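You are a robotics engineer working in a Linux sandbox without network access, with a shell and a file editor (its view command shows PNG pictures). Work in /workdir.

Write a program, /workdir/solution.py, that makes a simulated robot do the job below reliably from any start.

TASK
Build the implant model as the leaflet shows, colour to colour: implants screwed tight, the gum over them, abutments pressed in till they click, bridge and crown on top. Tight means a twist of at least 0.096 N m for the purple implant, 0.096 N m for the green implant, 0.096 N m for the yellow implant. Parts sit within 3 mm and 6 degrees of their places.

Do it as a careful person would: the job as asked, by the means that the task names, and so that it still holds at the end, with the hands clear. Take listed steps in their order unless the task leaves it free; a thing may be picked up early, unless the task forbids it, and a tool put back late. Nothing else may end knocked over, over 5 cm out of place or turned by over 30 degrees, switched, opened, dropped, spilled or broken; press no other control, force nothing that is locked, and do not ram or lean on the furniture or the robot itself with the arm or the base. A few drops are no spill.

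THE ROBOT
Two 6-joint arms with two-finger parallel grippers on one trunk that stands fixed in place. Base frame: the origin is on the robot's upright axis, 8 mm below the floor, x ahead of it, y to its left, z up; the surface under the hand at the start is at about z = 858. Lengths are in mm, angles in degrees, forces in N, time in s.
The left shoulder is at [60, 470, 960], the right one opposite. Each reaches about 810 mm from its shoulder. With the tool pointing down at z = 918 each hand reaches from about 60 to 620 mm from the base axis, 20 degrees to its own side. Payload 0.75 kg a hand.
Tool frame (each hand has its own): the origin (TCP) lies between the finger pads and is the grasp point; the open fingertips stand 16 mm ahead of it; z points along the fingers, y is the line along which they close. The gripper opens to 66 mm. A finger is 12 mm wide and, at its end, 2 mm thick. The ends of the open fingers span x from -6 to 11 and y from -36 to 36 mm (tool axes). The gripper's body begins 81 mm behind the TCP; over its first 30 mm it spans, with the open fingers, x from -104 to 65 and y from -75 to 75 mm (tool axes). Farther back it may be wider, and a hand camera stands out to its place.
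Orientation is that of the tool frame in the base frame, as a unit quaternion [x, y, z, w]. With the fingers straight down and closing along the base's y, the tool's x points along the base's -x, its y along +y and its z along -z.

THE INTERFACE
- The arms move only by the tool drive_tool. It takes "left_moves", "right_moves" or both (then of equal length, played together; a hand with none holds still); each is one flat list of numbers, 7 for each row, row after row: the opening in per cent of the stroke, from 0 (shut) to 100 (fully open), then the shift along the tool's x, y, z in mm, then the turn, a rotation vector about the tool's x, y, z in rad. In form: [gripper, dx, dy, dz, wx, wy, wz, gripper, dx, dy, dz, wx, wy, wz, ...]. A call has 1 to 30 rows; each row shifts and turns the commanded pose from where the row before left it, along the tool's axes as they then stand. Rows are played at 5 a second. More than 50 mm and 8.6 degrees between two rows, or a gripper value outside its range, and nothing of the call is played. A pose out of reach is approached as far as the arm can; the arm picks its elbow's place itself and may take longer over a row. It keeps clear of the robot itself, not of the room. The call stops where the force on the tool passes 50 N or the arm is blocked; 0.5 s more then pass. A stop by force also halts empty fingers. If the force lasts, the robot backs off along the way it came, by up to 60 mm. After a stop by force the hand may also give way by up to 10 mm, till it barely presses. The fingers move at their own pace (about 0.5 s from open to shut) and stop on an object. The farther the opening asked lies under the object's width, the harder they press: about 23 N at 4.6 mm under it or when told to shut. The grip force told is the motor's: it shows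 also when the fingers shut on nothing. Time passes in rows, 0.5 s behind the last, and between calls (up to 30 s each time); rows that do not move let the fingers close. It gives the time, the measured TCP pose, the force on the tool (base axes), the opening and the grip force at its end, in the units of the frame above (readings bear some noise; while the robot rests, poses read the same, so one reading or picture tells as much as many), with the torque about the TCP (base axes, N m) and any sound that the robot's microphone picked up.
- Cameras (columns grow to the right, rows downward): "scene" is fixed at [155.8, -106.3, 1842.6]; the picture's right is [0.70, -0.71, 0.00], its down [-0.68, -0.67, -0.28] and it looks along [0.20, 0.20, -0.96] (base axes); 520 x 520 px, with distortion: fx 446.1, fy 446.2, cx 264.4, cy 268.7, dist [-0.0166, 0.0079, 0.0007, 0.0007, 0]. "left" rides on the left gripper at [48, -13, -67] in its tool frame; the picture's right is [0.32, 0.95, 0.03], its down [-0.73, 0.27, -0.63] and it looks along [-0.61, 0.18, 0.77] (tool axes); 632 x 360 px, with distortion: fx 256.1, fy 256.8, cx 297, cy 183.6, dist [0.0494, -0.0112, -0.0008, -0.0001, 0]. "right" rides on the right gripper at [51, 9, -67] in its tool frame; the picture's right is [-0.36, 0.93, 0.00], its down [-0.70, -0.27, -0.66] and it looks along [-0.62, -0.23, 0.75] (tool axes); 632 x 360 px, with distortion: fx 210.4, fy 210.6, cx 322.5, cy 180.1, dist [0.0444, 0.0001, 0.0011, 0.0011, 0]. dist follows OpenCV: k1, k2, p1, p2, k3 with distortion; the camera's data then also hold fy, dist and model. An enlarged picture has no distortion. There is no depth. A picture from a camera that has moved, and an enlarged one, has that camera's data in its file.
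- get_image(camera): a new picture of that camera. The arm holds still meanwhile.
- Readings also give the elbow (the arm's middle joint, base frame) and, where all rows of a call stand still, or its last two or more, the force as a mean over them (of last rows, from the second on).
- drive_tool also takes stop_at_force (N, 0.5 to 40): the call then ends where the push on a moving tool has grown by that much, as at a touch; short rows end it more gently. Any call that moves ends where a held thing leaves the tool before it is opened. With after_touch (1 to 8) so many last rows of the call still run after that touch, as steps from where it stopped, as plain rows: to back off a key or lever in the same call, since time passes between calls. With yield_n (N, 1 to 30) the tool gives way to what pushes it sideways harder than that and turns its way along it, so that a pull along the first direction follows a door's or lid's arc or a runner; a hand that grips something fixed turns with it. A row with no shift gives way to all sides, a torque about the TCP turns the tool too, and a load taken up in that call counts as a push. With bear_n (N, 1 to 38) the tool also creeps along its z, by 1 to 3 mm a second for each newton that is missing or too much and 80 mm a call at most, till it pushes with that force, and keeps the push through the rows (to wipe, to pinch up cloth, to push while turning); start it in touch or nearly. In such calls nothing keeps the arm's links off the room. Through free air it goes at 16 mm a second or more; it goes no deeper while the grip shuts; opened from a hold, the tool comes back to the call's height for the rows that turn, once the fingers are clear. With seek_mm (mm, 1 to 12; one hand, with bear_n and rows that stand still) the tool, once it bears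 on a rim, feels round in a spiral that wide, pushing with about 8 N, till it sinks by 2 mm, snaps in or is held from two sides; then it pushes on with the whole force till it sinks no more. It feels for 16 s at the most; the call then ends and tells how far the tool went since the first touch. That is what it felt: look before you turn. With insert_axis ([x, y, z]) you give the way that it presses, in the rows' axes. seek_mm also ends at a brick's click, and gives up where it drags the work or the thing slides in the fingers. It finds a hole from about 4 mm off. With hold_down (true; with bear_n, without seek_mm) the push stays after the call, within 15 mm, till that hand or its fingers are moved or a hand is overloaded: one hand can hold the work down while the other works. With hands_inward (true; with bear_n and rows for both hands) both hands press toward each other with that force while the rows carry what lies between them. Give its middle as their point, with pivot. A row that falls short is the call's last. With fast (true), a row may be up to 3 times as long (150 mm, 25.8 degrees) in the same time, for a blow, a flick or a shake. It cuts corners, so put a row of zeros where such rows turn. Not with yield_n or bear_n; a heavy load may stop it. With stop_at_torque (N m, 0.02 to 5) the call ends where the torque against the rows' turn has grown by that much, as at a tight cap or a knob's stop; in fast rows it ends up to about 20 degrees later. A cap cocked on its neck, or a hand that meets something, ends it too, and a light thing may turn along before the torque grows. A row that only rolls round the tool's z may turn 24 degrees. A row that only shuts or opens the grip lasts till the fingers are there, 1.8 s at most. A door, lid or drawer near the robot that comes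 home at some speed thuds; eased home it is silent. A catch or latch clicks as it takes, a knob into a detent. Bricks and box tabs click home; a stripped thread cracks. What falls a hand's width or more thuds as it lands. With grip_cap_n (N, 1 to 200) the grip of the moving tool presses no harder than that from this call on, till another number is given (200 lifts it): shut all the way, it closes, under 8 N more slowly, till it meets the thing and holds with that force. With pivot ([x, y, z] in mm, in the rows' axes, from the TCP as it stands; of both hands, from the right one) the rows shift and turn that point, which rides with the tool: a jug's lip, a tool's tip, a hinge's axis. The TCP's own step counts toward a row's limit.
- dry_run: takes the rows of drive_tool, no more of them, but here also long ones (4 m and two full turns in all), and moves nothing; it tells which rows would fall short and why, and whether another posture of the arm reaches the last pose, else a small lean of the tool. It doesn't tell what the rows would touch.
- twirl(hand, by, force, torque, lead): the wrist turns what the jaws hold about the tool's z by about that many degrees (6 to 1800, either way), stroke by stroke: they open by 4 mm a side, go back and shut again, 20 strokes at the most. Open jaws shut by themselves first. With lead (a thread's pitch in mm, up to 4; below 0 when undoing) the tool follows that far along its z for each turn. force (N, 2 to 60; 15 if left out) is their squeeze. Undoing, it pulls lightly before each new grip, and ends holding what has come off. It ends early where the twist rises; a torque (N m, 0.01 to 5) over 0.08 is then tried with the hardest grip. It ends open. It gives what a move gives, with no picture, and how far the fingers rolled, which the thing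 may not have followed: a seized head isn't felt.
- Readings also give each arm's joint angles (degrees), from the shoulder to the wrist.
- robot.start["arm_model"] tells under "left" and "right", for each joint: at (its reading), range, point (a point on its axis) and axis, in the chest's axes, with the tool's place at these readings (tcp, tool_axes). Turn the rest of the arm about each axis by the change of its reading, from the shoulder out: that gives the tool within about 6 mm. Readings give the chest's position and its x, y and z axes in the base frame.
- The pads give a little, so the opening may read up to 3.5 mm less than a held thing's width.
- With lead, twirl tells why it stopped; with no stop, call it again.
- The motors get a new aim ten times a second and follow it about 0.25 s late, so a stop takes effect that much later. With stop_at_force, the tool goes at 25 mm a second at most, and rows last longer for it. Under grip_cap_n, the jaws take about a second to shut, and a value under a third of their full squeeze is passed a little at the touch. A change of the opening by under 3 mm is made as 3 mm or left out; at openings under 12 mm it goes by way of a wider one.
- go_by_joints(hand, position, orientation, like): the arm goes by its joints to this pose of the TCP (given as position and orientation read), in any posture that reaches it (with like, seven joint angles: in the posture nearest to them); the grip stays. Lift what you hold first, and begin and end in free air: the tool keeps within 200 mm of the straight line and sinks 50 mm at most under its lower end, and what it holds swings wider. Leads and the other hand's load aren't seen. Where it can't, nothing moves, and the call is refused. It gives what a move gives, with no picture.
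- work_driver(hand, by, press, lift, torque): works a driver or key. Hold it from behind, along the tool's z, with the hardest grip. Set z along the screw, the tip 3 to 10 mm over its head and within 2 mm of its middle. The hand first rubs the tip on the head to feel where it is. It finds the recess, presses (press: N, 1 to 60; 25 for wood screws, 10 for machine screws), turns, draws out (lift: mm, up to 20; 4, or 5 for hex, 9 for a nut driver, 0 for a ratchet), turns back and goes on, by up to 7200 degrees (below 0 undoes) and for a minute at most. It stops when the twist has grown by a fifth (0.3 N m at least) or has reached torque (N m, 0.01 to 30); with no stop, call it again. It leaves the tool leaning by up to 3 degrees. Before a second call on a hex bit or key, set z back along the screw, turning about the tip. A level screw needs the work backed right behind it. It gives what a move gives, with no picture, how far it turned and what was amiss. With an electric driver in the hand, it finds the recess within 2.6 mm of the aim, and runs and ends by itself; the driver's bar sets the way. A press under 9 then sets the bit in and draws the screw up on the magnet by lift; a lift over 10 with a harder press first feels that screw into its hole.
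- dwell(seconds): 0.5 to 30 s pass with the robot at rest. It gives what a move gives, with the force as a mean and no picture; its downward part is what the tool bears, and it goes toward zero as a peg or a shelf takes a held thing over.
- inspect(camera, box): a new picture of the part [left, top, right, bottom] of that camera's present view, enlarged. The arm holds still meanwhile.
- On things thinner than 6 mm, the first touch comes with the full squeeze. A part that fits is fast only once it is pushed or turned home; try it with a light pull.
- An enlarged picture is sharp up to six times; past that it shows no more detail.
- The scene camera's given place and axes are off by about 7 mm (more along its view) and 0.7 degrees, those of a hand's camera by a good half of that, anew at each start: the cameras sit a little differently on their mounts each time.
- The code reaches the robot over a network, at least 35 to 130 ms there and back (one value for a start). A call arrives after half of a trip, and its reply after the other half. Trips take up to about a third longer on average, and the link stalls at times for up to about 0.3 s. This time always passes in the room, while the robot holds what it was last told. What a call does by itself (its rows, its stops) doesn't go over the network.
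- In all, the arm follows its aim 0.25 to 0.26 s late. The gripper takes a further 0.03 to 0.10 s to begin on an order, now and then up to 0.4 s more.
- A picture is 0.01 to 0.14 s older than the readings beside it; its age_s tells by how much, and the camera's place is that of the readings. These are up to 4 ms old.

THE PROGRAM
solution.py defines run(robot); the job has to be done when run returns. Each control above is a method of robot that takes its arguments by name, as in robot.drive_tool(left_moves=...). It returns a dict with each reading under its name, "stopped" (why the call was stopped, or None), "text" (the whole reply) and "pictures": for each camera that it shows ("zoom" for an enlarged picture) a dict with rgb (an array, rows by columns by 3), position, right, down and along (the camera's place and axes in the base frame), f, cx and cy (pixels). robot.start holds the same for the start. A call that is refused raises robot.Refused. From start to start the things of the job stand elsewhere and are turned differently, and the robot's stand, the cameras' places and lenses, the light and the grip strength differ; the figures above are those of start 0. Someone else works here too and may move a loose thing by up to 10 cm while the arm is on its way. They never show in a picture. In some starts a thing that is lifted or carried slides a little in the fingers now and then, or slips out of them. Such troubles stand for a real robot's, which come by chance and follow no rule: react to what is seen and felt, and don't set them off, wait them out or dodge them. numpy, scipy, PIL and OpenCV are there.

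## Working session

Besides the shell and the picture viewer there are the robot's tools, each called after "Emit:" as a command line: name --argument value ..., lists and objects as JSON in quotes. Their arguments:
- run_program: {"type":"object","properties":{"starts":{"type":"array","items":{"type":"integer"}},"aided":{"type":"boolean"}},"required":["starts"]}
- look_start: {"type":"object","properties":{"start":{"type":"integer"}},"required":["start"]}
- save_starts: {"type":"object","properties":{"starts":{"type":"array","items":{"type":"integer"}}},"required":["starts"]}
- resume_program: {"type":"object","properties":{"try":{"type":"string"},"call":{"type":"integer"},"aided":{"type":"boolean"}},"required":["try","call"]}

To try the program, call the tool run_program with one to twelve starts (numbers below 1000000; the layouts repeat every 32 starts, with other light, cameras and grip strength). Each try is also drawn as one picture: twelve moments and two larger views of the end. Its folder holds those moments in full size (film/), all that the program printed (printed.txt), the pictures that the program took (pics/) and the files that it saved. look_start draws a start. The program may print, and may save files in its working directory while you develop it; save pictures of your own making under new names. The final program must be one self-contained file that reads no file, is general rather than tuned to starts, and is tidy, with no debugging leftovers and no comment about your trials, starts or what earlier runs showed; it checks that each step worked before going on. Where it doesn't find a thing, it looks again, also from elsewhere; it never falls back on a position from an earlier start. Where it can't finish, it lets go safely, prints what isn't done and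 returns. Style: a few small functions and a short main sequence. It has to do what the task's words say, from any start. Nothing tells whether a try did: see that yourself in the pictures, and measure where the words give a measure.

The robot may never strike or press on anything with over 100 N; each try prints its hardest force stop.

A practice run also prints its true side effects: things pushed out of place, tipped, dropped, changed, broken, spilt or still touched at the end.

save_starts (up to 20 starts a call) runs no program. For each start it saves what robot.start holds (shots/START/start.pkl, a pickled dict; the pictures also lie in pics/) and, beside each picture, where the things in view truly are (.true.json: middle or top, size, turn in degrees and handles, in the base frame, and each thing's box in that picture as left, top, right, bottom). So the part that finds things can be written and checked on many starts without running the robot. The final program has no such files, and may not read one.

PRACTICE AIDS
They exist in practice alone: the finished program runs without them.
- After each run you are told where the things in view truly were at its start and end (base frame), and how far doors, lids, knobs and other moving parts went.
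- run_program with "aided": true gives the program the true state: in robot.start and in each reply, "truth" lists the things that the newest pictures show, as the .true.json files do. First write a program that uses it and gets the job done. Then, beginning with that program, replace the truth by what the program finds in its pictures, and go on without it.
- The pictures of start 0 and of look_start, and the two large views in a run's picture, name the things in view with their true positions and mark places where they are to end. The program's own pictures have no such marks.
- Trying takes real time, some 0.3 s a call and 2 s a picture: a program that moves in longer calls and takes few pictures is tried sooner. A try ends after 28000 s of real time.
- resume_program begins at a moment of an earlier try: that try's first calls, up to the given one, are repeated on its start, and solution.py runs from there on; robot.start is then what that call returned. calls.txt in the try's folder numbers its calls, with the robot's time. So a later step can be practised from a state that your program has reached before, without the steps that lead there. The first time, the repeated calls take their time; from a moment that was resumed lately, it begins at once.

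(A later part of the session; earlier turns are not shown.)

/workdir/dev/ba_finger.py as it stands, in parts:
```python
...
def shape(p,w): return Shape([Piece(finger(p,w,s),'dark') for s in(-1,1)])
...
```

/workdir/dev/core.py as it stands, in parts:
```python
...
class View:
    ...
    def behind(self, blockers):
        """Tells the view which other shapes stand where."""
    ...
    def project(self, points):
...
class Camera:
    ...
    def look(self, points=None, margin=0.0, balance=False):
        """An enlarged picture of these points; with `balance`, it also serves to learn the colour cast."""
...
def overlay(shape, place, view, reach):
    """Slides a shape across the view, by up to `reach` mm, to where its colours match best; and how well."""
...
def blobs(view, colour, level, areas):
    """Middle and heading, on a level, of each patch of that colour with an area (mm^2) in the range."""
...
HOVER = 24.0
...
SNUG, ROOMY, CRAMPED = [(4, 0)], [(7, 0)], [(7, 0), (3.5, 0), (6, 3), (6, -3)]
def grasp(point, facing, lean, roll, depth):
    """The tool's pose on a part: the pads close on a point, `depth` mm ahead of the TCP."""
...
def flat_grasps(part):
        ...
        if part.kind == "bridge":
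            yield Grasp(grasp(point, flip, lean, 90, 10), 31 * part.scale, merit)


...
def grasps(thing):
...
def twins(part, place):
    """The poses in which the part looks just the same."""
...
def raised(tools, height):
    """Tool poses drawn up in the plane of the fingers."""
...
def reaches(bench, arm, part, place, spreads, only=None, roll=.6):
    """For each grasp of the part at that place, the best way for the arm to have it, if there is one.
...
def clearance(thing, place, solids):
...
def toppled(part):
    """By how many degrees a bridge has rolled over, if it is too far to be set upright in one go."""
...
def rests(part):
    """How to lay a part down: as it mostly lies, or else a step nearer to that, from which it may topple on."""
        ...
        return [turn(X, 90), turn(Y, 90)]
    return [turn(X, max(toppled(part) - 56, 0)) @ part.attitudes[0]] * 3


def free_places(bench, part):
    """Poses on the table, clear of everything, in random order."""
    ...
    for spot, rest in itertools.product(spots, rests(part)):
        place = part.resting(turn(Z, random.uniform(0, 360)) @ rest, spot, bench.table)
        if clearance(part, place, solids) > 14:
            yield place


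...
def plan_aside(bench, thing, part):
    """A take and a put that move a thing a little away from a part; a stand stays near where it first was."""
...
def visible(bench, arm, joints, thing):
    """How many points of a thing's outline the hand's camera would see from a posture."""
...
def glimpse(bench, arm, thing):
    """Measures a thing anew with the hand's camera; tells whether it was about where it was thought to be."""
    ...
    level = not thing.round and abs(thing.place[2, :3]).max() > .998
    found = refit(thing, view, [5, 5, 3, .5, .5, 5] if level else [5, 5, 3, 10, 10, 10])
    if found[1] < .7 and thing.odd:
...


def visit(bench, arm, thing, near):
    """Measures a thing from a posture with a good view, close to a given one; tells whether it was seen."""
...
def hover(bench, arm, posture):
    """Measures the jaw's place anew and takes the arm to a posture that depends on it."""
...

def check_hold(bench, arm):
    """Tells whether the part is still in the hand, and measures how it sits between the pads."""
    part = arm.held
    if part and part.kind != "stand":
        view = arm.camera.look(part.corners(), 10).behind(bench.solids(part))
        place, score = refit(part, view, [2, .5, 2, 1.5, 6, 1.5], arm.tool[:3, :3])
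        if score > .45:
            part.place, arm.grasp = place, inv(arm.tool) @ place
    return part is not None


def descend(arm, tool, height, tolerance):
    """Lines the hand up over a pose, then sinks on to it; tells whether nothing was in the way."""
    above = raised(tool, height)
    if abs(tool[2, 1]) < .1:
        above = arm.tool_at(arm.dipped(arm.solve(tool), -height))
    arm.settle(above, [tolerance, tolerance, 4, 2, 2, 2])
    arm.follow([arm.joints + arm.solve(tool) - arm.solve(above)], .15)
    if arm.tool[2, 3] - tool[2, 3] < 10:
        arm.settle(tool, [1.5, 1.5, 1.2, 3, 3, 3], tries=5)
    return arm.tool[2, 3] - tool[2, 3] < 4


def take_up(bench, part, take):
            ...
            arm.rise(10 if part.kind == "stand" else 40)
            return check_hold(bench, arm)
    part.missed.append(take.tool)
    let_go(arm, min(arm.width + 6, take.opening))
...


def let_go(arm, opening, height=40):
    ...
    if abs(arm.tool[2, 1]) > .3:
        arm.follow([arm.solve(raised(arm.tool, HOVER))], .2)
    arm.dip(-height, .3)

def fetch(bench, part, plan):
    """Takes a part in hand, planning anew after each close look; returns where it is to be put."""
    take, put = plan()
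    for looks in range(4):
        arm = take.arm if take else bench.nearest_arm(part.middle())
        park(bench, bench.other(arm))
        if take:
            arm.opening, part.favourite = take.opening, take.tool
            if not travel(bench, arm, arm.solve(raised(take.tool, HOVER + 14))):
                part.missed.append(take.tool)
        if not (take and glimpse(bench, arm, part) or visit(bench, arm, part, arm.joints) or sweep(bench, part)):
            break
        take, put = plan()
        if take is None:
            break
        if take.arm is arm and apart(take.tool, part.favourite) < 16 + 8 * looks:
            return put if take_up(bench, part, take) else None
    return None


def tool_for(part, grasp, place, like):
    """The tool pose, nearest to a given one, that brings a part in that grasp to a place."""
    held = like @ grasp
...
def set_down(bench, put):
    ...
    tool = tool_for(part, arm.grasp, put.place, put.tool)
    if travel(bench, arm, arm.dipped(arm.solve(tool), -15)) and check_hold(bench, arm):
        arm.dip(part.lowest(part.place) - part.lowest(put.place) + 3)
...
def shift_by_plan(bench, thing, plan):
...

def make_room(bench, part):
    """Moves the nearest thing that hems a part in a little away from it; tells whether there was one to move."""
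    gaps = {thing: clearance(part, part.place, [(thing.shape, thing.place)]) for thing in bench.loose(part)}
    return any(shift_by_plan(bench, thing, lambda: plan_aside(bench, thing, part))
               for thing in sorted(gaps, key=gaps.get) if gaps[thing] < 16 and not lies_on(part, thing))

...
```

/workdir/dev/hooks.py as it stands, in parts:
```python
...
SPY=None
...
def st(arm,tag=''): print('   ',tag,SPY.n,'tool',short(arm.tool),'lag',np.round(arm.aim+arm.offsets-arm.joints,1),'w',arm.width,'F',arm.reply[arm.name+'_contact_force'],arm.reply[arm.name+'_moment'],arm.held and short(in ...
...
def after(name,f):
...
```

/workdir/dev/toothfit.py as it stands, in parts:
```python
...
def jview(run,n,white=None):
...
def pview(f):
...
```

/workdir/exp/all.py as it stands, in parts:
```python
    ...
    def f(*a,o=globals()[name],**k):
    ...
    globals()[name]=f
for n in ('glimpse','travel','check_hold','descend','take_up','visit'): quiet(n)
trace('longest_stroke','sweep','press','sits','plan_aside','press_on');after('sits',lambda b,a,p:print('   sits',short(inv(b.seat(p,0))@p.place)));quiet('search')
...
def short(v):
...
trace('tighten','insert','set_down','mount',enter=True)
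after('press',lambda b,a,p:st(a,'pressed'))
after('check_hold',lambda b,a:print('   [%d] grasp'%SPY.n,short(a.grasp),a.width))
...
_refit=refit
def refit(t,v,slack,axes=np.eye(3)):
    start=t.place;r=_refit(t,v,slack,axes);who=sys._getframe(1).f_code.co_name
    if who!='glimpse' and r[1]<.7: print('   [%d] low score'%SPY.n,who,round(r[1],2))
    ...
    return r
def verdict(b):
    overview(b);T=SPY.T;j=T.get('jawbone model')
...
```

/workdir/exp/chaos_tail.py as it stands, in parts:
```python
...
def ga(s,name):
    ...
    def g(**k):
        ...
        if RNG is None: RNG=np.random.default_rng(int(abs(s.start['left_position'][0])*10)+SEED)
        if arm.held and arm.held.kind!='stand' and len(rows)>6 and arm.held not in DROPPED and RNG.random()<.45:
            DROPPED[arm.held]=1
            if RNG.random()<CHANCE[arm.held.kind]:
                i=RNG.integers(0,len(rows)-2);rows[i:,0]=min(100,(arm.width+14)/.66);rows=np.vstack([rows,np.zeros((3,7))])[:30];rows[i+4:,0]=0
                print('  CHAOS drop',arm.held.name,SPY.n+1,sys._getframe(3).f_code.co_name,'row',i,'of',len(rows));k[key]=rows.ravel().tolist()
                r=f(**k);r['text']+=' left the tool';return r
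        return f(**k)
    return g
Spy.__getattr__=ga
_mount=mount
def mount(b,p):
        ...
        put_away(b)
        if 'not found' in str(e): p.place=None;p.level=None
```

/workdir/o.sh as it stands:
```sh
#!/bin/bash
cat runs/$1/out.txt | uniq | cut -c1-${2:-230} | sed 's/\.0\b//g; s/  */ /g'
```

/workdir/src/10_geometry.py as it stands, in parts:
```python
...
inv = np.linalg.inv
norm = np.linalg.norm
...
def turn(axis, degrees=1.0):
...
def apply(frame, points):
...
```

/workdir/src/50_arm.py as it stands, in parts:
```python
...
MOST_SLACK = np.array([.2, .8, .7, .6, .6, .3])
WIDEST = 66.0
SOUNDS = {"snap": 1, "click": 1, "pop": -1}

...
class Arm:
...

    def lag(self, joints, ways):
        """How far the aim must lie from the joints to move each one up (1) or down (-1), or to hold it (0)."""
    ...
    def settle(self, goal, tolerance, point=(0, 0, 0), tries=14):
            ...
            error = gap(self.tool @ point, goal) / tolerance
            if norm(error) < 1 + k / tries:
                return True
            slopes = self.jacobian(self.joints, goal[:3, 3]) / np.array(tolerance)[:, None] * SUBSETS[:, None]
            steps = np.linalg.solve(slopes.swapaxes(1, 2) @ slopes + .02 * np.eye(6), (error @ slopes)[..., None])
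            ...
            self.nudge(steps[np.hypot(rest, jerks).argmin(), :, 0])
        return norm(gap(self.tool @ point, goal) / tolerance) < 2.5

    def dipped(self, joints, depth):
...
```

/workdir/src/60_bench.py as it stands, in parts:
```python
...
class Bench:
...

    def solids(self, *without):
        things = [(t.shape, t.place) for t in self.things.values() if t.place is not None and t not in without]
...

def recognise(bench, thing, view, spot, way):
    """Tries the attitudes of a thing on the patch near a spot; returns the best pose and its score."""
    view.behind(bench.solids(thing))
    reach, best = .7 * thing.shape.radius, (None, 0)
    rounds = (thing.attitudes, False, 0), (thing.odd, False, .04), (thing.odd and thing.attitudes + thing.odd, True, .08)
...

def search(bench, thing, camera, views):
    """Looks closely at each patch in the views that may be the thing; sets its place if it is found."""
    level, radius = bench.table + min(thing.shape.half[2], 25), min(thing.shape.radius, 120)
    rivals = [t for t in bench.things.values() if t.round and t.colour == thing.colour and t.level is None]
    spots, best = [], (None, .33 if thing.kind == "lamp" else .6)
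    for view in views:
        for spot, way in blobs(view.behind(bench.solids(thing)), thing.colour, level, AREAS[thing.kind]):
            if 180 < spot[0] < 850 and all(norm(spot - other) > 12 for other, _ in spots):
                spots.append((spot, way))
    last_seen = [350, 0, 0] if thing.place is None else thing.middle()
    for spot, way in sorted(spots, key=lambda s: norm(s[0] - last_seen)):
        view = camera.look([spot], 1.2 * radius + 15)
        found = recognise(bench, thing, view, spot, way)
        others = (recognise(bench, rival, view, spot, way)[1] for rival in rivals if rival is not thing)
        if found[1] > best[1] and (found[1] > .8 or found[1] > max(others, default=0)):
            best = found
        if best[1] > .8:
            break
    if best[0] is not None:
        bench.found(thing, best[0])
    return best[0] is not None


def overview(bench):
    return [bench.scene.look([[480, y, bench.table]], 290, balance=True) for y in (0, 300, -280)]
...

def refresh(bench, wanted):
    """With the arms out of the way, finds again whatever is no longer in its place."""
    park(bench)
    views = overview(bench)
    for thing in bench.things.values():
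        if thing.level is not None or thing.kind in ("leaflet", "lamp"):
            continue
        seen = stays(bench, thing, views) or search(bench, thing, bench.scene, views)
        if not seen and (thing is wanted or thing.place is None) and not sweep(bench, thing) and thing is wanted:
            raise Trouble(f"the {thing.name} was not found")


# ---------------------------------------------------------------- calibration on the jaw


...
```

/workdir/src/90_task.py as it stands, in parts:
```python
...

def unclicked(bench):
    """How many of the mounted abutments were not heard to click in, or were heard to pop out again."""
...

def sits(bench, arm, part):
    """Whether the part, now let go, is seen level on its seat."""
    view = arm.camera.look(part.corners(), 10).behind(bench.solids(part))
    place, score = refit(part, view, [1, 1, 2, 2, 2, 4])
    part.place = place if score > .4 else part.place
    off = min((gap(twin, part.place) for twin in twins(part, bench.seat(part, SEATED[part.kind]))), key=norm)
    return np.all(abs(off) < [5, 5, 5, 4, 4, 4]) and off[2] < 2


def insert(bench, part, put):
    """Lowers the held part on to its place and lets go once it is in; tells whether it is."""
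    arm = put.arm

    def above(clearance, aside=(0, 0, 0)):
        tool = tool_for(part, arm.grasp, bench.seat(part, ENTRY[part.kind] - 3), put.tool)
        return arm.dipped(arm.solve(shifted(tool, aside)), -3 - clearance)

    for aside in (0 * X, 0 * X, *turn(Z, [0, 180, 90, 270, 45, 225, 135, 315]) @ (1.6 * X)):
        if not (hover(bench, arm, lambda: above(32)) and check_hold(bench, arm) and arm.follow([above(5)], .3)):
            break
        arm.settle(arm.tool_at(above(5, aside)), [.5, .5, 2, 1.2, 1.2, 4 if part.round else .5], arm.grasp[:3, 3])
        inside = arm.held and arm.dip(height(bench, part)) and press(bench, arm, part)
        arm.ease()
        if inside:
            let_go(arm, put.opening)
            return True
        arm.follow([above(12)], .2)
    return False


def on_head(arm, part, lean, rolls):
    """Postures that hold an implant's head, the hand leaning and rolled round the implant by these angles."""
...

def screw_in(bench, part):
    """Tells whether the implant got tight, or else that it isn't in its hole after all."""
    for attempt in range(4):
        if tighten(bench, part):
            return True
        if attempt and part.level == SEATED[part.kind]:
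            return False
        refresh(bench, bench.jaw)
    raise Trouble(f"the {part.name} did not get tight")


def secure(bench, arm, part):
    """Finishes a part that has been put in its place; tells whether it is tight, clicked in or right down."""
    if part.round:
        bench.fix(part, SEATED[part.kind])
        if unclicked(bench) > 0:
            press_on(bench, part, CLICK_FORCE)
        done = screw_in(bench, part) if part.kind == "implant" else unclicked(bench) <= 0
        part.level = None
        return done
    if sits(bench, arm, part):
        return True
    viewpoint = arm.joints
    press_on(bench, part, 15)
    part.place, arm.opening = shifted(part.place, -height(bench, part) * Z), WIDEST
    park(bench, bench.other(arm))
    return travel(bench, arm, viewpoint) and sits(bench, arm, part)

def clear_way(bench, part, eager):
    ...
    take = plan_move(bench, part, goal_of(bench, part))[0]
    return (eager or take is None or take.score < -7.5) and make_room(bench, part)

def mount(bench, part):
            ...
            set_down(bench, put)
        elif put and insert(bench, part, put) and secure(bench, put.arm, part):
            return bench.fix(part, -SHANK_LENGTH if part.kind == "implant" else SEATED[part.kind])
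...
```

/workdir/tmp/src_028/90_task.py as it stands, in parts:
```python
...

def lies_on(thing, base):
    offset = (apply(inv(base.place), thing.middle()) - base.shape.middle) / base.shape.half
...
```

```bash
cd /workdir; python - <<'EOF'
from sub import *
# A
redef('search','''def search(bench, thing, camera, views):
    """Looks closely at each patch in the views that may be the thing; sets its place if it is found.

    A patch counts the less, the better it also suits another thing of that colour."""
    level, radius = bench.table + min(thing.shape.half[2], 25), min(thing.shape.radius, 120)
    spots, best, least = [], (None, 0), .33 if thing.kind == "lamp" else .6
    for view in views:
        for spot, way in blobs(view.behind(bench.solids(thing)), thing.colour, level, AREAS[thing.kind]):
            if 180 < spot[0] < 850 and all(norm(spot - other) > 12 for other, _ in spots):
                spots.append((spot, way))
    last_seen = [350, 0, 0] if thing.place is None else thing.middle()
    for spot, way in sorted(spots, key=lambda s: norm(s[0] - last_seen)):
        view = camera.look([spot], 1.2 * radius + 15)
        place, score = recognise(bench, thing, view, spot, way)
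        if score > least:
            rival = max([.5] + [recognise(bench, other, view, spot, way, thing)[1] for other in bench.rivals(thing)])
            if score > min(rival, .8):
                best = max(best, (place, score - (rival - .5) / 2), key=lambda found: found[1])
        if best[1] > .8:
            break
    if best[0] is not None:
        bench.found(thing, best[0])
    return best[0] is not None
''')
sub('''def recognise(bench, thing, view, spot, way):''','''def recognise(bench, thing, view, spot, way, *ignored):''')
sub('''    view.behind(bench.solids(thing))
    reach, best''','''    view.behind(bench.solids(thing, *ignored))
    reach, best''')
sub('''    def solids(self''','''    def rivals(self, thing):
        """The things that this one may be mistaken for."""
        return [t for t in self.things.values()
                if t.colour == thing.colour and t is not thing and t.level is None and t.kind != "lamp"]

    def solids(self''')
# B
redef('refresh','''def refresh(bench, wanted):
    """With the arms out of the way, finds again whatever is no longer in its place."""
    for _ in range(2):
        park(bench)
        views = overview(bench)
        lost = [t for t in bench.things.values() if t.level is None and t.kind not in ("leaflet", "lamp")
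                and not (stays(bench, t, views) or search(bench, t, bench.scene, views))]
        lost = [t for t in lost if (t is wanted or t.place is None) and not sweep(bench, t)]
        if wanted not in lost:
            return
        for thing in bench.rivals(wanted):
            thing.place = None
    raise Trouble(f"the {wanted.name} was not found")
''')
# C
redef('refit','''def refit(thing, start, view, slack, axes=np.eye(3)):
    """Fits a thing from where it is thought to be, or else from where its colours are."""
    found = thing.fit(start, view, slack, 4, axes)
    if found[1] > .8:
        return found
    start = thing.fit(overlay(thing.shape, start, view, 15)[0], view, slack, 8, axes)[0]
    other = thing.fit(start, view, slack, 4, axes)
    return other if other[1] > found[1] + .1 else found
''')
sub('found = refit(thing, view, ','found = refit(thing, thing.place, view, ')
redef('check_hold','''def check_hold(bench, arm):
    """Tells whether the part is seen in the hand, and measures how it sits, as it may have slid or swung."""
    part = arm.held
    if not part or part.kind == "stand":
        return bool(part)
    view, axes = arm.camera.look(part.corners(), 12).behind(bench.solids(part)), arm.tool[:3, :3]
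    best = part.fit(part.place, view, [2, .5, 2, 1.5, 6, 1.5], 4, axes)
    for swung, slid in itertools.product((0, 25, -25, 50, -50, 75, -75), (0 * Z, 7 * Z, 7 * X, -7 * X)):
        if best[1] > .72:
            break
        place = arm.tool @ pose(turn(Y, swung), PADS + slid) @ pose(position=-PADS) @ arm.grasp
        for reach in (8, 4):
            place, score = part.fit(place, view, [3, .7, 3, 2, 10, 2], reach, axes)
        best = (place, score) if score > best[1] + .08 else best
    if best[1] > .4:
        part.place, arm.grasp = best[0], inv(arm.tool) @ best[0]
    return best[1] > .4
''')
sub('WIDEST = 66.0\n','WIDEST, PADS = 66.0, np.array([3.3, 0, 10])\n')
sub('''            return check_hold(bench, arm)
    part.missed''','''            return check_hold(bench, arm) or bool(arm.held)
    part.missed''')
sub('''-15)) and check_hold(bench, arm):''','''-15)) and (check_hold(bench, arm) or arm.held):''')
# F
sub('''            if norm(error) < 1 + k / tries:
                return True
''','''            if norm(error) < 1 + k / tries or self.bears():
                break
''')
sub('''        return norm(gap(self.tool @ point, goal) / tolerance) < 2.5
''','')
sub('''    def lag(self''','''    def bears(self):
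        """Whether the hand presses down on something by more than the joints' friction can account for."""
        return self.reply[f"{self.name}_contact_force"][2] > 17

    def lag(self''')
sub('return arm.tool[2, 3] - tool[2, 3] < 4\n','return arm.tool[2, 3] - tool[2, 3] < 4 and not arm.bears()\n')
# G
redef('fetch','''def fetch(bench, part, plan):
    """Takes a part in hand, planning anew after each close look; returns where it is to be put."""
    take, put = plan()
    for leeway in (16, 24, 32, np.inf, np.inf):
        arm = take.arm if take else bench.nearest_arm(part.middle())
        park(bench, bench.other(arm))
        if take:
            arm.opening, part.favourite = take.opening, take.tool
            if not travel(bench, arm, arm.solve(raised(take.tool, HOVER + 14))):
                part.missed.append(take.tool)
        if not (take and glimpse(bench, arm, part) or visit(bench, arm, part, arm.joints) or sweep(bench, part)):
            break
        for other in neighbours(part, [bench.jaw, *bench.loose(part)], 20):
            if visible(bench, arm, arm.joints, other) > 40:
                glimpse(bench, arm, other)
        take, put = plan()
        if take is None:
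            break
        if take.arm is arm and apart(take.tool, part.favourite) < leeway:
            return put if take_up(bench, part, take) else None
    return None
''')
sub('''def lies_on(thing, base):''','''def neighbours(part, things, distance):
    """Those of the things that are within a distance of the part, the nearest first."""
    gaps = {thing: clearance(part, part.place, [(thing.shape, thing.place)]) for thing in things}
    return [thing for thing in sorted(gaps, key=gaps.get) if gaps[thing] < distance]


def lies_on(thing, base):''')
redef('make_room','''def make_room(bench, part):
    """Moves the nearest thing that hems a part in a little away from it; tells whether there was one to move."""
    return any(shift_by_plan(bench, thing, lambda: plan_aside(bench, thing, part))
               for thing in neighbours(part, bench.loose(part), 16) if not lies_on(part, thing))
''')
# H
sub('grasp(point, flip, lean, 90, 10), 31 * part.scale','grasp(point, flip, lean, 90, 14), 33 * part.scale')
sub('''    return [turn(X, max(toppled(part) - 56, 0)) @ part.attitudes[0]] * 3''','''    roll = max(step for step in (0, 36, 92, 130) if step <= .85 * toppled(part))
    return [turn(X, roll) @ part.attitudes[0]] * 3''')
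sub('arm.solve(raised(arm.tool, HOVER))], .2)','arm.solve(raised(arm.tool, height))], .2)')
# D, E
redef('press','''def press(bench, arm, part, most):
    """Pushes the held part down, till it clicks or up to a force; tells whether it has found its way in."""
    clicks = arm.clicks
    for force in range(0, most, 3):
        if not arm.held or arm.clicks > clicks or most < CLICK_FORCE and height(bench, part) < 1:
            break
        if force > 6 and height(bench, part) > INSIDE[part.kind]:
            break
        arm.push(3, part.middle())
    return arm.held and (arm.clicks > clicks or height(bench, part) < INSIDE[part.kind])
''')
redef('sits','''def sits(bench, arm, part):
    """Whether the part, now let go, is seen in its hole, or level on its seat."""
    view = arm.camera.look(part.corners(), 10).behind(bench.solids(part))
    place, score = refit(part, part.place, view, [1, 1, 2, 2, 2, 4])
    if score > .45:
        part.place = place
    elif not visit(bench, arm, part, arm.joints):
        return False
    off = min((gap(twin, part.place) for twin in twins(part, bench.seat(part, SEATED[part.kind]))), key=norm)
    if part.round:
        return np.all(abs(off) < [6, 6, 14, 12, 12, 180])
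    return np.all(abs(off) < [5, 5, 5, 4, 4, 4]) and off[2] < 2.5
''')
redef('insert','''def insert(bench, part, put):
    """Lowers the held part on to its place and lets go once it is in; tells whether it is."""
    arm, planned = put.arm, inv(put.tool) @ put.place

    def above(clearance, aside=(0, 0, 0)):
        tool = tool_for(part, arm.grasp, bench.seat(part, ENTRY[part.kind] - 3), put.tool)
        return arm.dipped(arm.solve(shifted(tool, aside)), -3 - clearance)

    for aside in (0 * X, 0 * X, *turn(Z, [0, 180, 90, 270, 45, 225, 135, 315]) @ (1.6 * X)):
        if not (hover(bench, arm, lambda: above(32)) and check_hold(bench, arm) and within_reach(bench, arm, put)):
            break
        arm.follow([above(32), above(5)], .3)
        arm.settle(arm.tool_at(above(5, aside)), [.5, .5, 2, 1.2, 1.2, 4 if part.round else .5], arm.grasp[:3, 3])
        most = CLICK_FORCE if part.kind == "abutment" and norm((arm.grasp - planned)[:3, 3]) < 6 else 6
        inside = arm.held and arm.dip(height(bench, part)) and press(bench, arm, part, most)
        arm.ease()
        if inside:
            let_go(arm, put.opening)
            return True
        arm.follow([above(12)], .2)
    return False
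''')
sub('''def insert(bench, part, put):''','''def within_reach(bench, arm, put):
    """Whether the held part can be brought to its place as it now sits in the hand."""
    joints = arm.solve(tool_for(arm.held, arm.grasp, goal_of(bench, arm.held), put.tool))
    return joint_margin(joints) > -3 and np.min(bench.room(arm, joints[None], arm.width, [arm.held])) > -3


def insert(bench, part, put):''')
sub('''        elif put and insert(bench, part, put) and secure(bench, put.arm, part):''','''        elif put and within_reach(bench, put.arm, put) and insert(bench, part, put) and secure(bench, put.arm, part):''')
redef('screw_in','''def screw_in(bench, part):
    """Tells whether the implant got tight, or else that it isn't in its hole after all."""
    level = SEATED[part.kind]
    for _ in range(4):
        bench.fix(part, level)
        if tighten(bench, part):
            return True
        refresh(bench, bench.jaw)
        level, part.level = part.level, None
        if not sits(bench, bench.nearest_arm(part.middle()), part):
            return False
    raise Trouble(f"the {part.name} did not get tight")
''')
redef('secure','''def secure(bench, arm, part):
    """Finishes a part that has been put in its place; tells whether it is tight, clicked in or right down."""
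    if part.kind == "implant":
        return sits(bench, arm, part) and screw_in(bench, part)
    if part.kind == "abutment":
        if unclicked(bench, part) and sits(bench, arm, part):
            press_on(bench, part, CLICK_FORCE)
        return not unclicked(bench, part)
    if sits(bench, arm, part):
        return True
    viewpoint = arm.joints
    press_on(bench, part, 15)
    part.place, arm.opening = shifted(part.place, -height(bench, part) * Z), WIDEST
    park(bench, bench.other(arm))
    return travel(bench, arm, viewpoint) and sits(bench, arm, part)
''')
redef('unclicked','''def unclicked(bench, *newest):
    """Whether one of the abutments put in was not heard to click, or was heard to pop out again."""
    mounted = sum(part.kind == "abutment" and part.level is not None for part in bench.things.values())
    return mounted + len(newest) > sum(arm.clicks for arm in bench.arms)
''')
s=open('src/90_task.py').read().replace('unclicked(bench) > 0','unclicked(bench)');open('src/90_task.py','w').write(s)
s=open('exp/all.py').read()
s=s.replace("def refit(t,v,slack,axes=np.eye(3)):\n    start=t.place;r=_refit(t,v,slack,axes)","def refit(t,start,v,slack,axes=np.eye(3)):\n    r=_refit(t,start,v,slack,axes)").replace("after('press',lambda b,a,p:st(a,'pressed'))","after('press',lambda b,a,p,m:st(a,'pressed %d'%m))").replace("'take_up','visit')","'take_up','visit','within_reach')")
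s=s.replace("def verdict(b):","""_ch=check_hold
def check_hold(b,a):
    p=a.held;g=a.grasp;r=_ch(b,a)
    if p and p.kind!='stand':
        sc=BEST.get('fits/%04d_%s.jpg'%(SPY.n,p.name.replace(' ','_')),0);d=gap(g@pose(position=apply(inv(g),PADS)),a.grasp@pose(position=apply(inv(g),PADS)))
        if sc<.6 or norm(d[:3])>4 or norm(d[3:])>12: print('   [%d] hold'%SPY.n,round(sc,2),d.round())
    return r
_tg=tighten
def tighten(b,p):
    r=_tg(b,p);a=min(b.arms,key=lambda a:norm(a.tool[:3,3]-p.middle()))
    pl,sc=_refit(p,p.place,a.camera.look(p.corners(),10).behind(b.solids(p)),[1,1,2,2,2,4]);print('   tw seen',round(sc,2),short(inv(b.seat(p,0))@pl));return r
def verdict(b):""")
open('exp/all.py','w').write(s)
s=open('exp/chaos_tail.py').read().replace("r=f(**k);r['text']+=' left the tool';return r","return f(**k)").replace("RNG.random()<.45:","sys._getframe(3).f_code.co_name=='travel' and RNG.random()<.7:").replace("rows[i+4:,0]=0","rows[i+3:,0]=0").replace("np.zeros((3,7))])[:30]","np.zeros((4,7))])[:30]").replace("RNG.integers(0,len(rows)-2)","RNG.integers(0,min(len(rows)-2,22))")
s=s.replace("if 'not found' in str(e): p.place=None;p.level=None","if 'not found' in str(e): p.place=None;GONE.append(p)").replace("_mount=mount","GONE=[];_sw=sweep\ndef sweep(b,t): return t not in GONE and _sw(b,t)\n_mount=mount")
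open('exp/chaos_tail.py','w').write(s)
EOF
grep -n "settle(" src/*.py | cut -c1-120; ls runs/031_start38/state_8* runs/031_start38/state_9*; cat exp/all.py > exp/t.py; echo "RESUME='/workdir/runs/031_start38/state_891.pkl'" >> exp/t.py; python build.py t
```

```text
src/50_arm.py:202:    def settle(self, goal, tolerance, point=(0, 0, 0), tries=14):
src/80_handle.py:73:    arm.settle(above, [tolerance, tolerance, 4, 2, 2, 2])
src/80_handle.py:76:        arm.settle(tool, [1.5, 1.5, 1.2, 3, 3, 3], tries=5)
src/90_task.py:56:        arm.settle(arm.tool_at(arm.dipped(joints, -20)), [.7, .7, 3, 3, 3, 5], 16 * Z)
src/90_task.py:97:        arm.settle(arm.tool_at(above(5, aside)), [.5, .5, 2, 1.2, 1.2, 4 if part.round else .5], arm.g
runs/031_start38/state_821.pkl
runs/031_start38/state_842.pkl
runs/031_start38/state_85.pkl
runs/031_start38/state_865.pkl
runs/031_start38/state_891.pkl
runs/031_start38/state_908.pkl
runs/031_start38/state_927.pkl
runs/031_start38/state_932.pkl
runs/031_start38/state_937.pkl
runs/031_start38/state_942.pkl
runs/031_start38/state_947.pkl
runs/031_start38/state_952.pkl
runs/031_start38/state_957.pkl
runs/031_start38/state_962.pkl
runs/031_start38/state_974.pkl
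runs/031_start38/state_992.pkl
```

```bash
cd /workdir/dev; timeout 550 python -u - <<'EOF'
from toothfit import *
import types
T=make_things()
for f in ('031_start38/fits/0530_abutment.pkl','031_start42/fits/0339_implant.pkl','031_start39/fits/0877_abutment.pkl','031_start34/fits/0799_abutment.pkl'):
    v,d=pview('/workdir/runs/'+f);t=T[d['name']];t.resize(d['scale']);t.place=d['start']
    tool=[pl for s,pl in v.blockers if np.allclose(pl[:3,:3],d['axes'])][0]
    arm=types.SimpleNamespace(held=t,tool=tool,grasp=inv(tool)@t.place,camera=types.SimpleNamespace(look=lambda *a:v));g=arm.grasp
    t0=time.time();r=check_hold(types.SimpleNamespace(solids=lambda *a:v.blockers),arm)
    print(r,short(g),'->',short(arm.grasp),round(t.fit(t.place,v,[1]*6,2)[1],2),round(time.time()-t0,1))
for run,n,names in (('031_start21',73,('yellow implant','yellow abutment')),('031_start45',67,('tall stand','low stand')),('031_start32',68,('tall stand','low stand'))):
    b=load(run,0);spot=b.things[names[0]].middle()
    for k in names: b.things[k].place=None
    best=None
    for f in sorted(glob.glob('/workdir/runs/%s/pics/0[3-9]*_zoom.json'%run))+sorted(glob.glob('/workdir/runs/%s/pics/1[0-2]?_zoom.json'%run)):
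        d=json.load(open(f))
        if d['position'][2]<1500: continue
        v=jview(run,int(f.split('/')[-1][:3]),np.median(b.scene.whites,0));v.camera=b.scene.mount;v.eye=v.camera[:3,3]
        e=norm(v.project(spot)-v.size/2)/v.f*1000
        if v.f>1500 and (best is None or e<best[0]): best=(e,v)
    v=best[1]
    for k in names:
        t=b.things[k];s,w=min(blobs(v.behind(b.solids(t)),t.colour,b.table+15,AREAS[t.kind]),key=lambda s:norm(s[0]-spot));print(k,short(recognise(b,t,v,s,w)))
EOF
```

```text
True [25.   0.4 16.4] t105.3/-179 h-164.3 -> [22.6  0.3 31.2] t121.3/-179 h-172.0 0.98 0.4
True [38.9  0.1  8.9] t98.2/-180 h160.8 -> [13.   0.1 37.6] t175.4/-174 h177.0 0.94 1.0
True [13.7 -0.   9.3] t65.8/180 h35.4 -> [11.9  0.2  6.9] t61.6/-179 h31.8 0.66 1.1
True [-15.1   0.1  19.8] t116.2/0 h9.2 -> [-12.1   0.1  17.6] t120.2/0 h8.1 0.8 0.2
yellow implant ([361.5 -10.2 894.1] t174.0/-21 h-23.8 0.87)
yellow abutment ([358.3  -9.8 878.4] t152.4/-10 h172.4 0.91)
tall stand ([ 451.  -152.6  877.9] t90.8/-92 h-2.4 0.51)
low stand ([ 449.8 -175.3  855.3] t0.0/-2 h-3.1 0.71)
tall stand ([ 413.  -117.6  881.2] t90.4/-102 h-11.7 0.81)
low stand ([ 408.5 -139.8  858.7] t0.1/44 h-11.7 0.97)
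```

Emit:
resume_program --try "031_start38" --call 891 --aided true

```text
start 38: the program ran to its end; ended at 2414 s after 112 calls; force stops 1, the hardest at 68 N; side effects: none; picture: runs/032_start38/film.png
truly, at the start (base frame, mm): gum mask middle [401.0, -402.0, 850.0], turned -24.0 degrees; single crown middle [530.0, 108.0, 859.0], turned 94.0 degrees; dental bridge middle [486.0, 244.0, 859.0], turned -126.0 degrees; purple implant middle [399.0, 5.0, 853.0], turned -68.0 degrees; green implant middle [560.0, -245.0, 854.0], turned 110.0 degrees; yellow implant middle [434.0, 140.0, 853.0], turned 85.0 degrees; green abutment middle [327.0, -257.0, 852.0], turned -147.0 degrees; yellow abutment middle [408.0, -361.0, 853.0], turned -170.0 degrees; purple abutment middle [510.0, -154.0, 858.0], turned -134.0 degrees; implant stand middle [493.0, 29.0, 861.0], turned -112.0 degrees; jawbone model middle [439.0, -130.0, 871.0], turned -100.0 degrees; abutment stand middle [426.0, -292.0, 853.0], turned -92.0 degrees; end lamp lower arm middle [691.0, -288.0, 1120.0], turned to 0.0 degrees (shut -30.0, open 30.0); implant model leaflet middle [712.0, -13.0, 972.0], turned -94.0 degrees
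truly, at the end (base frame, mm): gum mask middle [436.0, -131.0, 907.0], turned -101.0 degrees; single crown middle [593.0, 95.0, 859.0], turned -178.0 degrees; dental bridge middle [489.0, 100.0, 859.0], turned 11.0 degrees; purple implant middle [440.0, -111.0, 891.0], turned 128.0 degrees; green implant middle [425.0, -193.0, 891.0], turned 15.0 degrees; yellow implant middle [447.0, -70.0, 891.0], turned 13.0 degrees; green abutment middle [425.0, -193.0, 919.0], turned -45.0 degrees; yellow abutment middle [447.0, -70.0, 919.0], turned 95.0 degrees; purple abutment middle [440.0, -111.0, 919.0], turned -83.0 degrees; jawbone model middle [436.0, -131.0, 871.0], turned -100.0 degrees; abutment stand middle [426.0, -292.0, 853.0], turned -92.0 degrees
truly, parts that move: end lamp lower arm turns from -30 (shut) to 30 (open) degrees: 0 at the start, 0 to 0 on the way, 0 at the end; end lamp swivel turns from -70 (shut) to 70 (open) degrees: 0 at the start, 0 to 0 on the way, 0 at the end
VERDICT 2 False
```

```bash
cd /workdir; ./o.sh 032_start38 170 | grep -v SNAP | tr -s ' ' | head -12; cd dev; timeout 550 python -u - <<'EOF'
from off import *
b=load('031_start38',891);p=b.things['bridge'];print(toppled(p),short(pose(rests(p)[0])))
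takes={a:reaches(b,a,p,p.place,CRAMPED) for a in b.arms};print([len(t) for t in takes.values()])
a=b.arms[0];H=grasps(p);ks=list(takes[a])
for pl in itertools.islice(free_places(b,p),3):
    T=(twins(p,pl)[:,None]@H.tool[ks]).reshape(-1,4,4);T=T[(T[:,2,2]<-.05)&(abs(T[:,2,1])<.9)]
    hb=hand_balls(51);z=(hb[:,:3]@T[:,2,:3].T+T[:,2,3]-hb[:,3:]).min(0)-b.table;print(len(T),np.sort(z)[-5:])
EOF
```

```text
[891 1611s] mount(bridge)
 = bridge [480.5 104.7 878.3] t179.3/172 h11.9 | err [-2.2 1.2 -6.8] true [489, 100, 859] 180 11
 [894] plan [480.5 104.7 878.3] t179.3/172 h11.9 (None None) stage 9.0s
 [894 1611s] plan_aside(tall stand bridge) -> (<-0.5 left [479. 37. 882.] t21 o61 w47> <-0.5 left [478. 20. 882.] t21 o55 w47>)
 [897 1624s] plan_aside(tall stand bridge) -> (<1.6 left [479. 35. 879.] t20 o61 w47> <-0.4 left [467. 13. 879.] t20 o55 w47>)
 [902] grasp [-4.8 -0.1 34.3] t161/1 h-180 47.3
 [902 1632s] set_down(<-0.4 left [467. 13. 879.] t20 o55 w47>)
 [903] grasp [-4.8 -0.1 34.3] t161/1 h-180 47.3
 = bridge [481.9 105.3 877.5] t179.4/174 h12.2 | err [-0.7 1.7 -7.6] true [489, 100, 859] 180 11
 [911] plan [481.9 105.3 877.5] t179.4/174 h12.2 (None None) stage 19.3s
 [911 1643s] plan_aside(crown bridge) -> (<-6.6 left [571. 94. 868.] t30 o51 w37> <-2.6 left [586. 94. 868.] t30 o45 w37>)
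 [913 1667s] plan_aside(crown bridge) -> (<-2 left [574. 94. 866.] t30 o51 w37> <-1.6 left [587. 101. 866.] t30 o45 w37>)
179.766596829649 [0. 0. 0.] t130.0/-90 h0.0
[92, 0]
184 [-4.1 -4.1 -4.1 -4.1 -4.1]
184 [-4.1 -4.1 -4.1 -4.1 -4.1]
184 [-4.1 -4.1 -4.1 -4.1 -4.1]
```

```bash
cd /workdir; python - <<'EOF'
from sub import *
sub('''@ rest, spot, bench.table)
        if clearance''','''@ rest, spot, bench.table + toppled(part) / 30)
        if clearance''')
EOF
python build.py t
```

```text
(no output)
```

Emit:
resume_program --try "031_start38" --call 891 --aided true

```text
start 38: the program ran to its end; ended at 2072 s after 202 calls; force stops 0; side effects: none; picture: runs/033_start38/film.png
truly, at the start (base frame, mm): gum mask middle [401.0, -402.0, 850.0], turned -24.0 degrees; single crown middle [530.0, 108.0, 859.0], turned 94.0 degrees; dental bridge middle [486.0, 244.0, 859.0], turned -126.0 degrees; purple implant middle [399.0, 5.0, 853.0], turned -68.0 degrees; green implant middle [560.0, -245.0, 854.0], turned 110.0 degrees; yellow implant middle [434.0, 140.0, 853.0], turned 85.0 degrees; green abutment middle [327.0, -257.0, 852.0], turned -147.0 degrees; yellow abutment middle [408.0, -361.0, 853.0], turned -170.0 degrees; purple abutment middle [510.0, -154.0, 858.0], turned -134.0 degrees; implant stand middle [493.0, 29.0, 861.0], turned -112.0 degrees; jawbone model middle [439.0, -130.0, 871.0], turned -100.0 degrees; abutment stand middle [426.0, -292.0, 853.0], turned -92.0 degrees; end lamp lower arm middle [691.0, -288.0, 1120.0], turned to 0.0 degrees (shut -30.0, open 30.0); implant model leaflet middle [712.0, -13.0, 972.0], turned -94.0 degrees
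truly, at the end (base frame, mm): gum mask middle [436.0, -131.0, 907.0], turned -101.0 degrees; single crown middle [447.0, -69.0, 933.0], turned 79.0 degrees; dental bridge middle [432.0, -151.0, 933.0], turned -100.0 degrees; yellow abutment middle [447.0, -70.0, 919.0], turned 95.0 degrees; jawbone model middle [436.0, -131.0, 871.0], turned -100.0 degrees; abutment stand middle [426.0, -292.0, 853.0], turned -92.0 degrees
truly, parts that move: end lamp lower arm turns from -30 (shut) to 30 (open) degrees: 0 at the start, 0 to 0 on the way, 0 at the end; end lamp swivel turns from -70 (shut) to 70 (open) degrees: 0 at the start, 0 to 0 on the way, 0 at the end
VERDICT OK False
```

```bash
cd /workdir; ./o.sh 033_start38 150 | grep -v "SNAP\|grasp\|set_down" | tr -s ' ' | head -50
```

```text
[891 1611s] mount(bridge)
 = bridge [480.5 104.7 878.3] t179.3/172 h11.9 | err [-2.2 1.2 -6.8] true [489, 100, 859] 180 11
 [894] plan [480.5 104.7 878.3] t179.3/172 h11.9 (<-4.8 left [483. 108. 869.] t1 o49 w37> <-8.6 left [461. 142. 875.] t50 o51 w37>) stage 7.4s
 [896] plan [481.9 106.1 878.1] t179.3/175 h12 (<-1.8 left [485. 107. 868.] t1 o51 w37> <-8.6 left [461. 142. 875.] t50 o51 w37>) stage 7.3s
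 = bridge [465.8 114.7 878.3] t178.9/137 h18.1 | err [-2.9 1.3 -6.8] true [475, 110, 859] 180 18
 [914] plan [465.8 114.7 878.3] t178.9/137 h18.1 (<-2.3 left [469. 116. 869.] t1 o51 w37> <-8.7 left [461. 142. 875.] t50 o51 w37>) stage 8.8s
 [916] plan [466.8 115.9 878.6] t178.9/143 h18.2 (<-0.3 left [470. 117. 869.] t1 o51 w37> <-8.7 left [461. 142. 875.] t50 o51 w37>) stage 8.7s
 <923 drive_tool> stopped in row 8 (left hand): the held thing left the tool; the commanded pose is now the measured one 
 [924 1704s] travel(left [-27.5 22.7 107.4 -75. 33.1 15.9]) -> False
 = bridge [450.6 126.4 873.8] t122.2/-107 h-17.7 | err [-2.9 1.8 -5.8] true [456, 108, 861] 124 -18
 [930] plan [450.6 126.4 873.8] t122.2/-107 h-17.7 (<-8.3 right [400. 121. 876.] t34 o46 w32> <-4.3 right [ 514. -146. 881.] t10 o46 w32>) stage 3.6
 [930 1708s] plan_aside(tall stand bridge) -> (<-0.5 left [479. 37. 882.] t21 o61 w47> <-0.5 left [466. 29. 882.] t21 o55 w47>)
 [932 1717s] plan_aside(tall stand bridge) -> (None None)
 [932] plan [450.6 126.4 873.8] t122.2/-107 h-17.7 (<-7.7 left [400. 121. 876.] t34 o46 w32> <-4.3 left [497. 167. 881.] t10 o46 w32>) stage 3.0s
 [934] plan [452.3 125.3 872.4] t122.1/-108 h-18.7 (<-5.7 left [401. 121. 874.] t34 o46 w32> <-4.3 left [497. 167. 881.] t10 o46 w32>) stage 2.5s
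 = bridge [466.1 131.4 864.1] t91.9/120 h-149.7 | err [-1.5 2.7 -7.4] true [466, 139, 861] 93 -150
 [953] plan [466.1 131.4 864.1] t91.9/120 h-149.7 (<-1.1 left [466. 150. 874.] t29 o46 w32> <-6.8 left [453. 165. 877.] t59 o46 w32>) stage 6.9s
 [955] plan [465.5 130.6 863.5] t92.1/120 h-149.9 (<1.4 left [464. 149. 875.] t20 o46 w32> <-6.4 left [449. 132. 878.] t56 o46 w32>) stage 12.5s
 [964] hold 0.85 [-3. -0. 3. -1. -1. 0.]
 = bridge [447.9 115.6 845.9] t0.4/1 h151.5 | err [-2.5 1.1 -7.1] true [457, 111, 859] 0 -29
 [974] plan [447.9 115.6 845.9] t0.4/1 h151.5 (<-0.3 left [450. 115. 868.] t10 o51 w37> <-0.1 left [447. 155. 868.] t10 o51 w37>) stage 12.8s
 [976] plan [449.3 117.1 844.2] t0.3/3 h151.5 (<-8.8 left [407. 140. 862.] t50 o51 w37> <-8.8 left [ 434. -100. 935.] t50 o45 w37>) GOAL 18.7s
 [978] plan [448.8 115.8 844.9] t0.3/-13 h151.4 (<-6.7 left [407. 139. 862.] t50 o51 w37> <-8.8 left [ 434. -100. 935.] t50 o45 w37>) GOAL 14.5s
 [986 1893s] insert(bridge <-8.8 left [ 434. -100. 935.] t50 o45 w37>)
 <1008 drive_tool> heard: pop
 [1008 1930s] press(left bridge 6) -> True
 pressed 6 1008 tool [ 433.4 -106.3 935.9] t132.5/-103 h-97 lag [ 0.3 -2.1 3.9 -0.2 -0.6 1.1] w 36.7 F [-11.4, 6.5, 2.4] [-0.33, -0.26, 0.19] 
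 <1009 drive_tool> heard: pop
 insert -> True
 [1012] low score sits 0.56
 [1012 1935s] sits(left bridge) -> False
 sits [ 3. 0.1 20.9] t3.4/141 h-178
 <1021 drive_tool> heard: snap
 [1023 1956s] press_on(bridge 15) -> None
 [1027 1965s] sits(left bridge) -> True
 sits [ 3. -1. 15.2] t0.7/79 h-179.5
 <1039 drive_tool> heard: snap
[1041 1990s] press_on(bridge 45 -42) -> None
[1041 1990s] mount(crown)
 = crown [571.3 93.9 845.5] t0.4/-67 h7.8 | err [-3.8 4.3 -7.1] true [582, 88, 859] 0 -178
 [1046] plan [571.3 93.9 845.5] t0.4/-67 h7.8 (<-1.3 left [566. 93. 865.] t30 o51 w37> <-0.9 left [469. 158. 865.] t30 o51 w37>) stage 0.8s
 [1048 2001s] glimpse(left crown) -> False
 [1050 2003s] glimpse(left crown) -> False
 [1052 2006s] glimpse(left crown) -> False
 [1054 2008s] glimpse(left crown) -> False
 [1054 2008s] visit(left crown [-44.1 49. 47.7 25. 66.4 121. ]) -> False
 [1057 2015s] sweep(crown) -> True
 [1057] plan [576.4 145. 849.9] t0/-148 h3.8 (<-1.6 left [570. 145. 868.] t40 o51 w37> <-3.9 left [442. -62. 936.] t40 o45 w37>) GOAL 0.3s
 [1060] plan [577.5 144.7 845.6] t0/-174 h4.6 (<0.4 left [571. 144. 864.] t40 o51 w37> <-3.9 left [442. -62. 936.] t40 o45 w37>) GOAL 0.3s
 [1067 2032s] insert(crown <-3.9 left [442. -62. 936.] t40 o45 w37>)
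```

```bash
cd /workdir; f=runs/033_start38/fits; python mont.py tmp/m.png 4 390 $(ls $f/09[89]*.jpg $f/10[0-2]*.jpg); awk '($1>=986 && $1<=1011)' runs/033_start38/moves.txt | tr -s ' ' | cut -c1-112;  ./o.sh 033_start38 150 | grep -E "\[9[89][0-9]\] grasp"
```

```text
987 follow travel l [489.0, 70.9, 1073.6] [ 48.2 15.2 82.4 -28.4 34.5 12.2] 36.4 F [-9.6, 11.2, -6.0] [-0.14, -0
988 follow travel l [445.3, -105.3, 996.0] [ 45.8 54.4 30.6 45. 62.2 120.6] 36.4 F [-18.9, 17.8, -5.3] [-0.1, -0
989 follow travel l [446.8, -105.5, 993.1] [ 45.8 54.5 30.9 45. 61.8 120.6] 36.4 F [6.7, -6.5, 2.6] [0.23, 0.19,
991 follow travel l [446.6, -107.6, 990.6] [ 45.9 56.5 27.4 44.3 63.4 121.9] 36.4 F [-18.8, 18.4, -5.5] [-0.07, 
993 follow insert l [446.0, -109.6, 962.9] [ 45.9 58.9 27.5 45.1 63.2 121.8] 36.4 F [-12.9, 9.5, -1.0] [-0.07, -
994 nudge settle l [446.4, -109.6, 974.6] [ 45.9 58.9 25.2 44.2 64.3 122.7] 36.4 F [-7.8, 8.0, -6.2] [-0.11, -0.
995 nudge settle l [446.9, -108.1, 966.5] [ 45.9 58.9 26.5 44.1 63.9 122.4] 36.4 F [12.2, -12.8, 1.4] [0.31, 0.0
996 nudge settle l [446.0, -110.2, 978.8] [ 45.9 58.9 24.7 44.5 64.6 123. ] 36.4 F [7.8, -9.8, -2.5] [0.22, -0.0
997 nudge settle l [446.4, -109.3, 964.6] [ 45.9 59.9 25. 44.2 64.7 123.1] 36.4 F [-17.4, 17.4, -3.5] [-0.21, -0
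998 nudge settle l [445.9, -110.5, 979.2] [ 45.9 60. 22.5 44. 65.7 124.2] 36.4 F [2.7, -3.6, -5.0] [-0.04, 0.01,
999 follow nudge l [445.2, -109.5, 980.7] [ 46. 60. 21.9 43.5 66.4 124.7] 36.4 F [-13.2, 12.9, -4.5] [-0.18, -0.
1000 follow nudge l [444.5, -108.5, 965.0] [ 45.9 60.1 24.4 44.1 65.6 124.2] 36.4 F [-8.3, 8.1, 2.1] [-0.25, -0.
1001 follow nudge l [444.8, -110.1, 974.2] [ 45.9 60.1 22.8 44. 65.9 124.5] 36.4 F [-12.7, 12.8, -4.5] [-0.09, -
1002 follow nudge l [445.4, -108.6, 968.2] [ 45.9 60.1 23.8 43.8 65.7 124.1] 36.4 F [12.9, -11.8, 1.4] [0.21, 0.
1003 follow nudge l [444.8, -110.0, 978.1] [ 46. 60.1 22.1 43.8 66.3 124.6] 36.4 F [-8.1, 7.8, -2.9] [0.11, -0.0
1004 nudge settle l [444.6, -109.2, 972.6] [ 45.9 60. 23.2 44. 66. 124.1] 36.4 F [9.1, -8.0, -4.7] [0.31, 0.05, 
1005 follow nudge l [446.7, -109.5, 977.7] [ 45.8 60. 22.7 44. 65.8 124.3] 36.4 F [-4.5, 4.1, -1.4] [0.18, 0.09,
1006 follow nudge l [446.1, -109.6, 964.5] [ 45.8 61.1 22.6 44.1 66. 124.8] 36.4 F [-15.1, 15.7, -2.1] [-0.09, -
1007 follow nudge l [446.2, -109.1, 970.1] [ 45.8 60.9 22. 43.7 66.4 125.2] 36.4 F [15.5, -14.8, -3.1] [0.13, 0.
1008 follow dip l [444.2, -113.2, 948.8] [ 46.1 63.9 19.9 44. 66.7 126.2] 36.7 F [-11.4, 6.5, 2.4] [-0.33, -0.26
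1009 ease insert l [444.7, -114.6, 960.7] [ 46.1 64.7 16.3 43.5 68.1 127.8] 36.4 F [-9.2, 8.6, -1.3] [-0.13, -0.
1010 grip let_go l [444.0, -114.5, 948.7] [ 46.1 64.8 18.2 44.1 67.2 126.6] 45.6 F [9.9, -10.5, -0.9] [0.25, 0.1
1011 follow dip l [440.1, -108.5, 960.6] [ 46. 60.2 24.7 44.6 66.3 125.8] 45.6 F [20.3, -19.3, 0.7] [0.17, 0.05,
 [986] grasp [17.9 0.2 48.2] t131.8/0 h179.6 36.4
 [992] grasp [17.5 0.1 48.3] t131.3/0 h179.7 36.4
```

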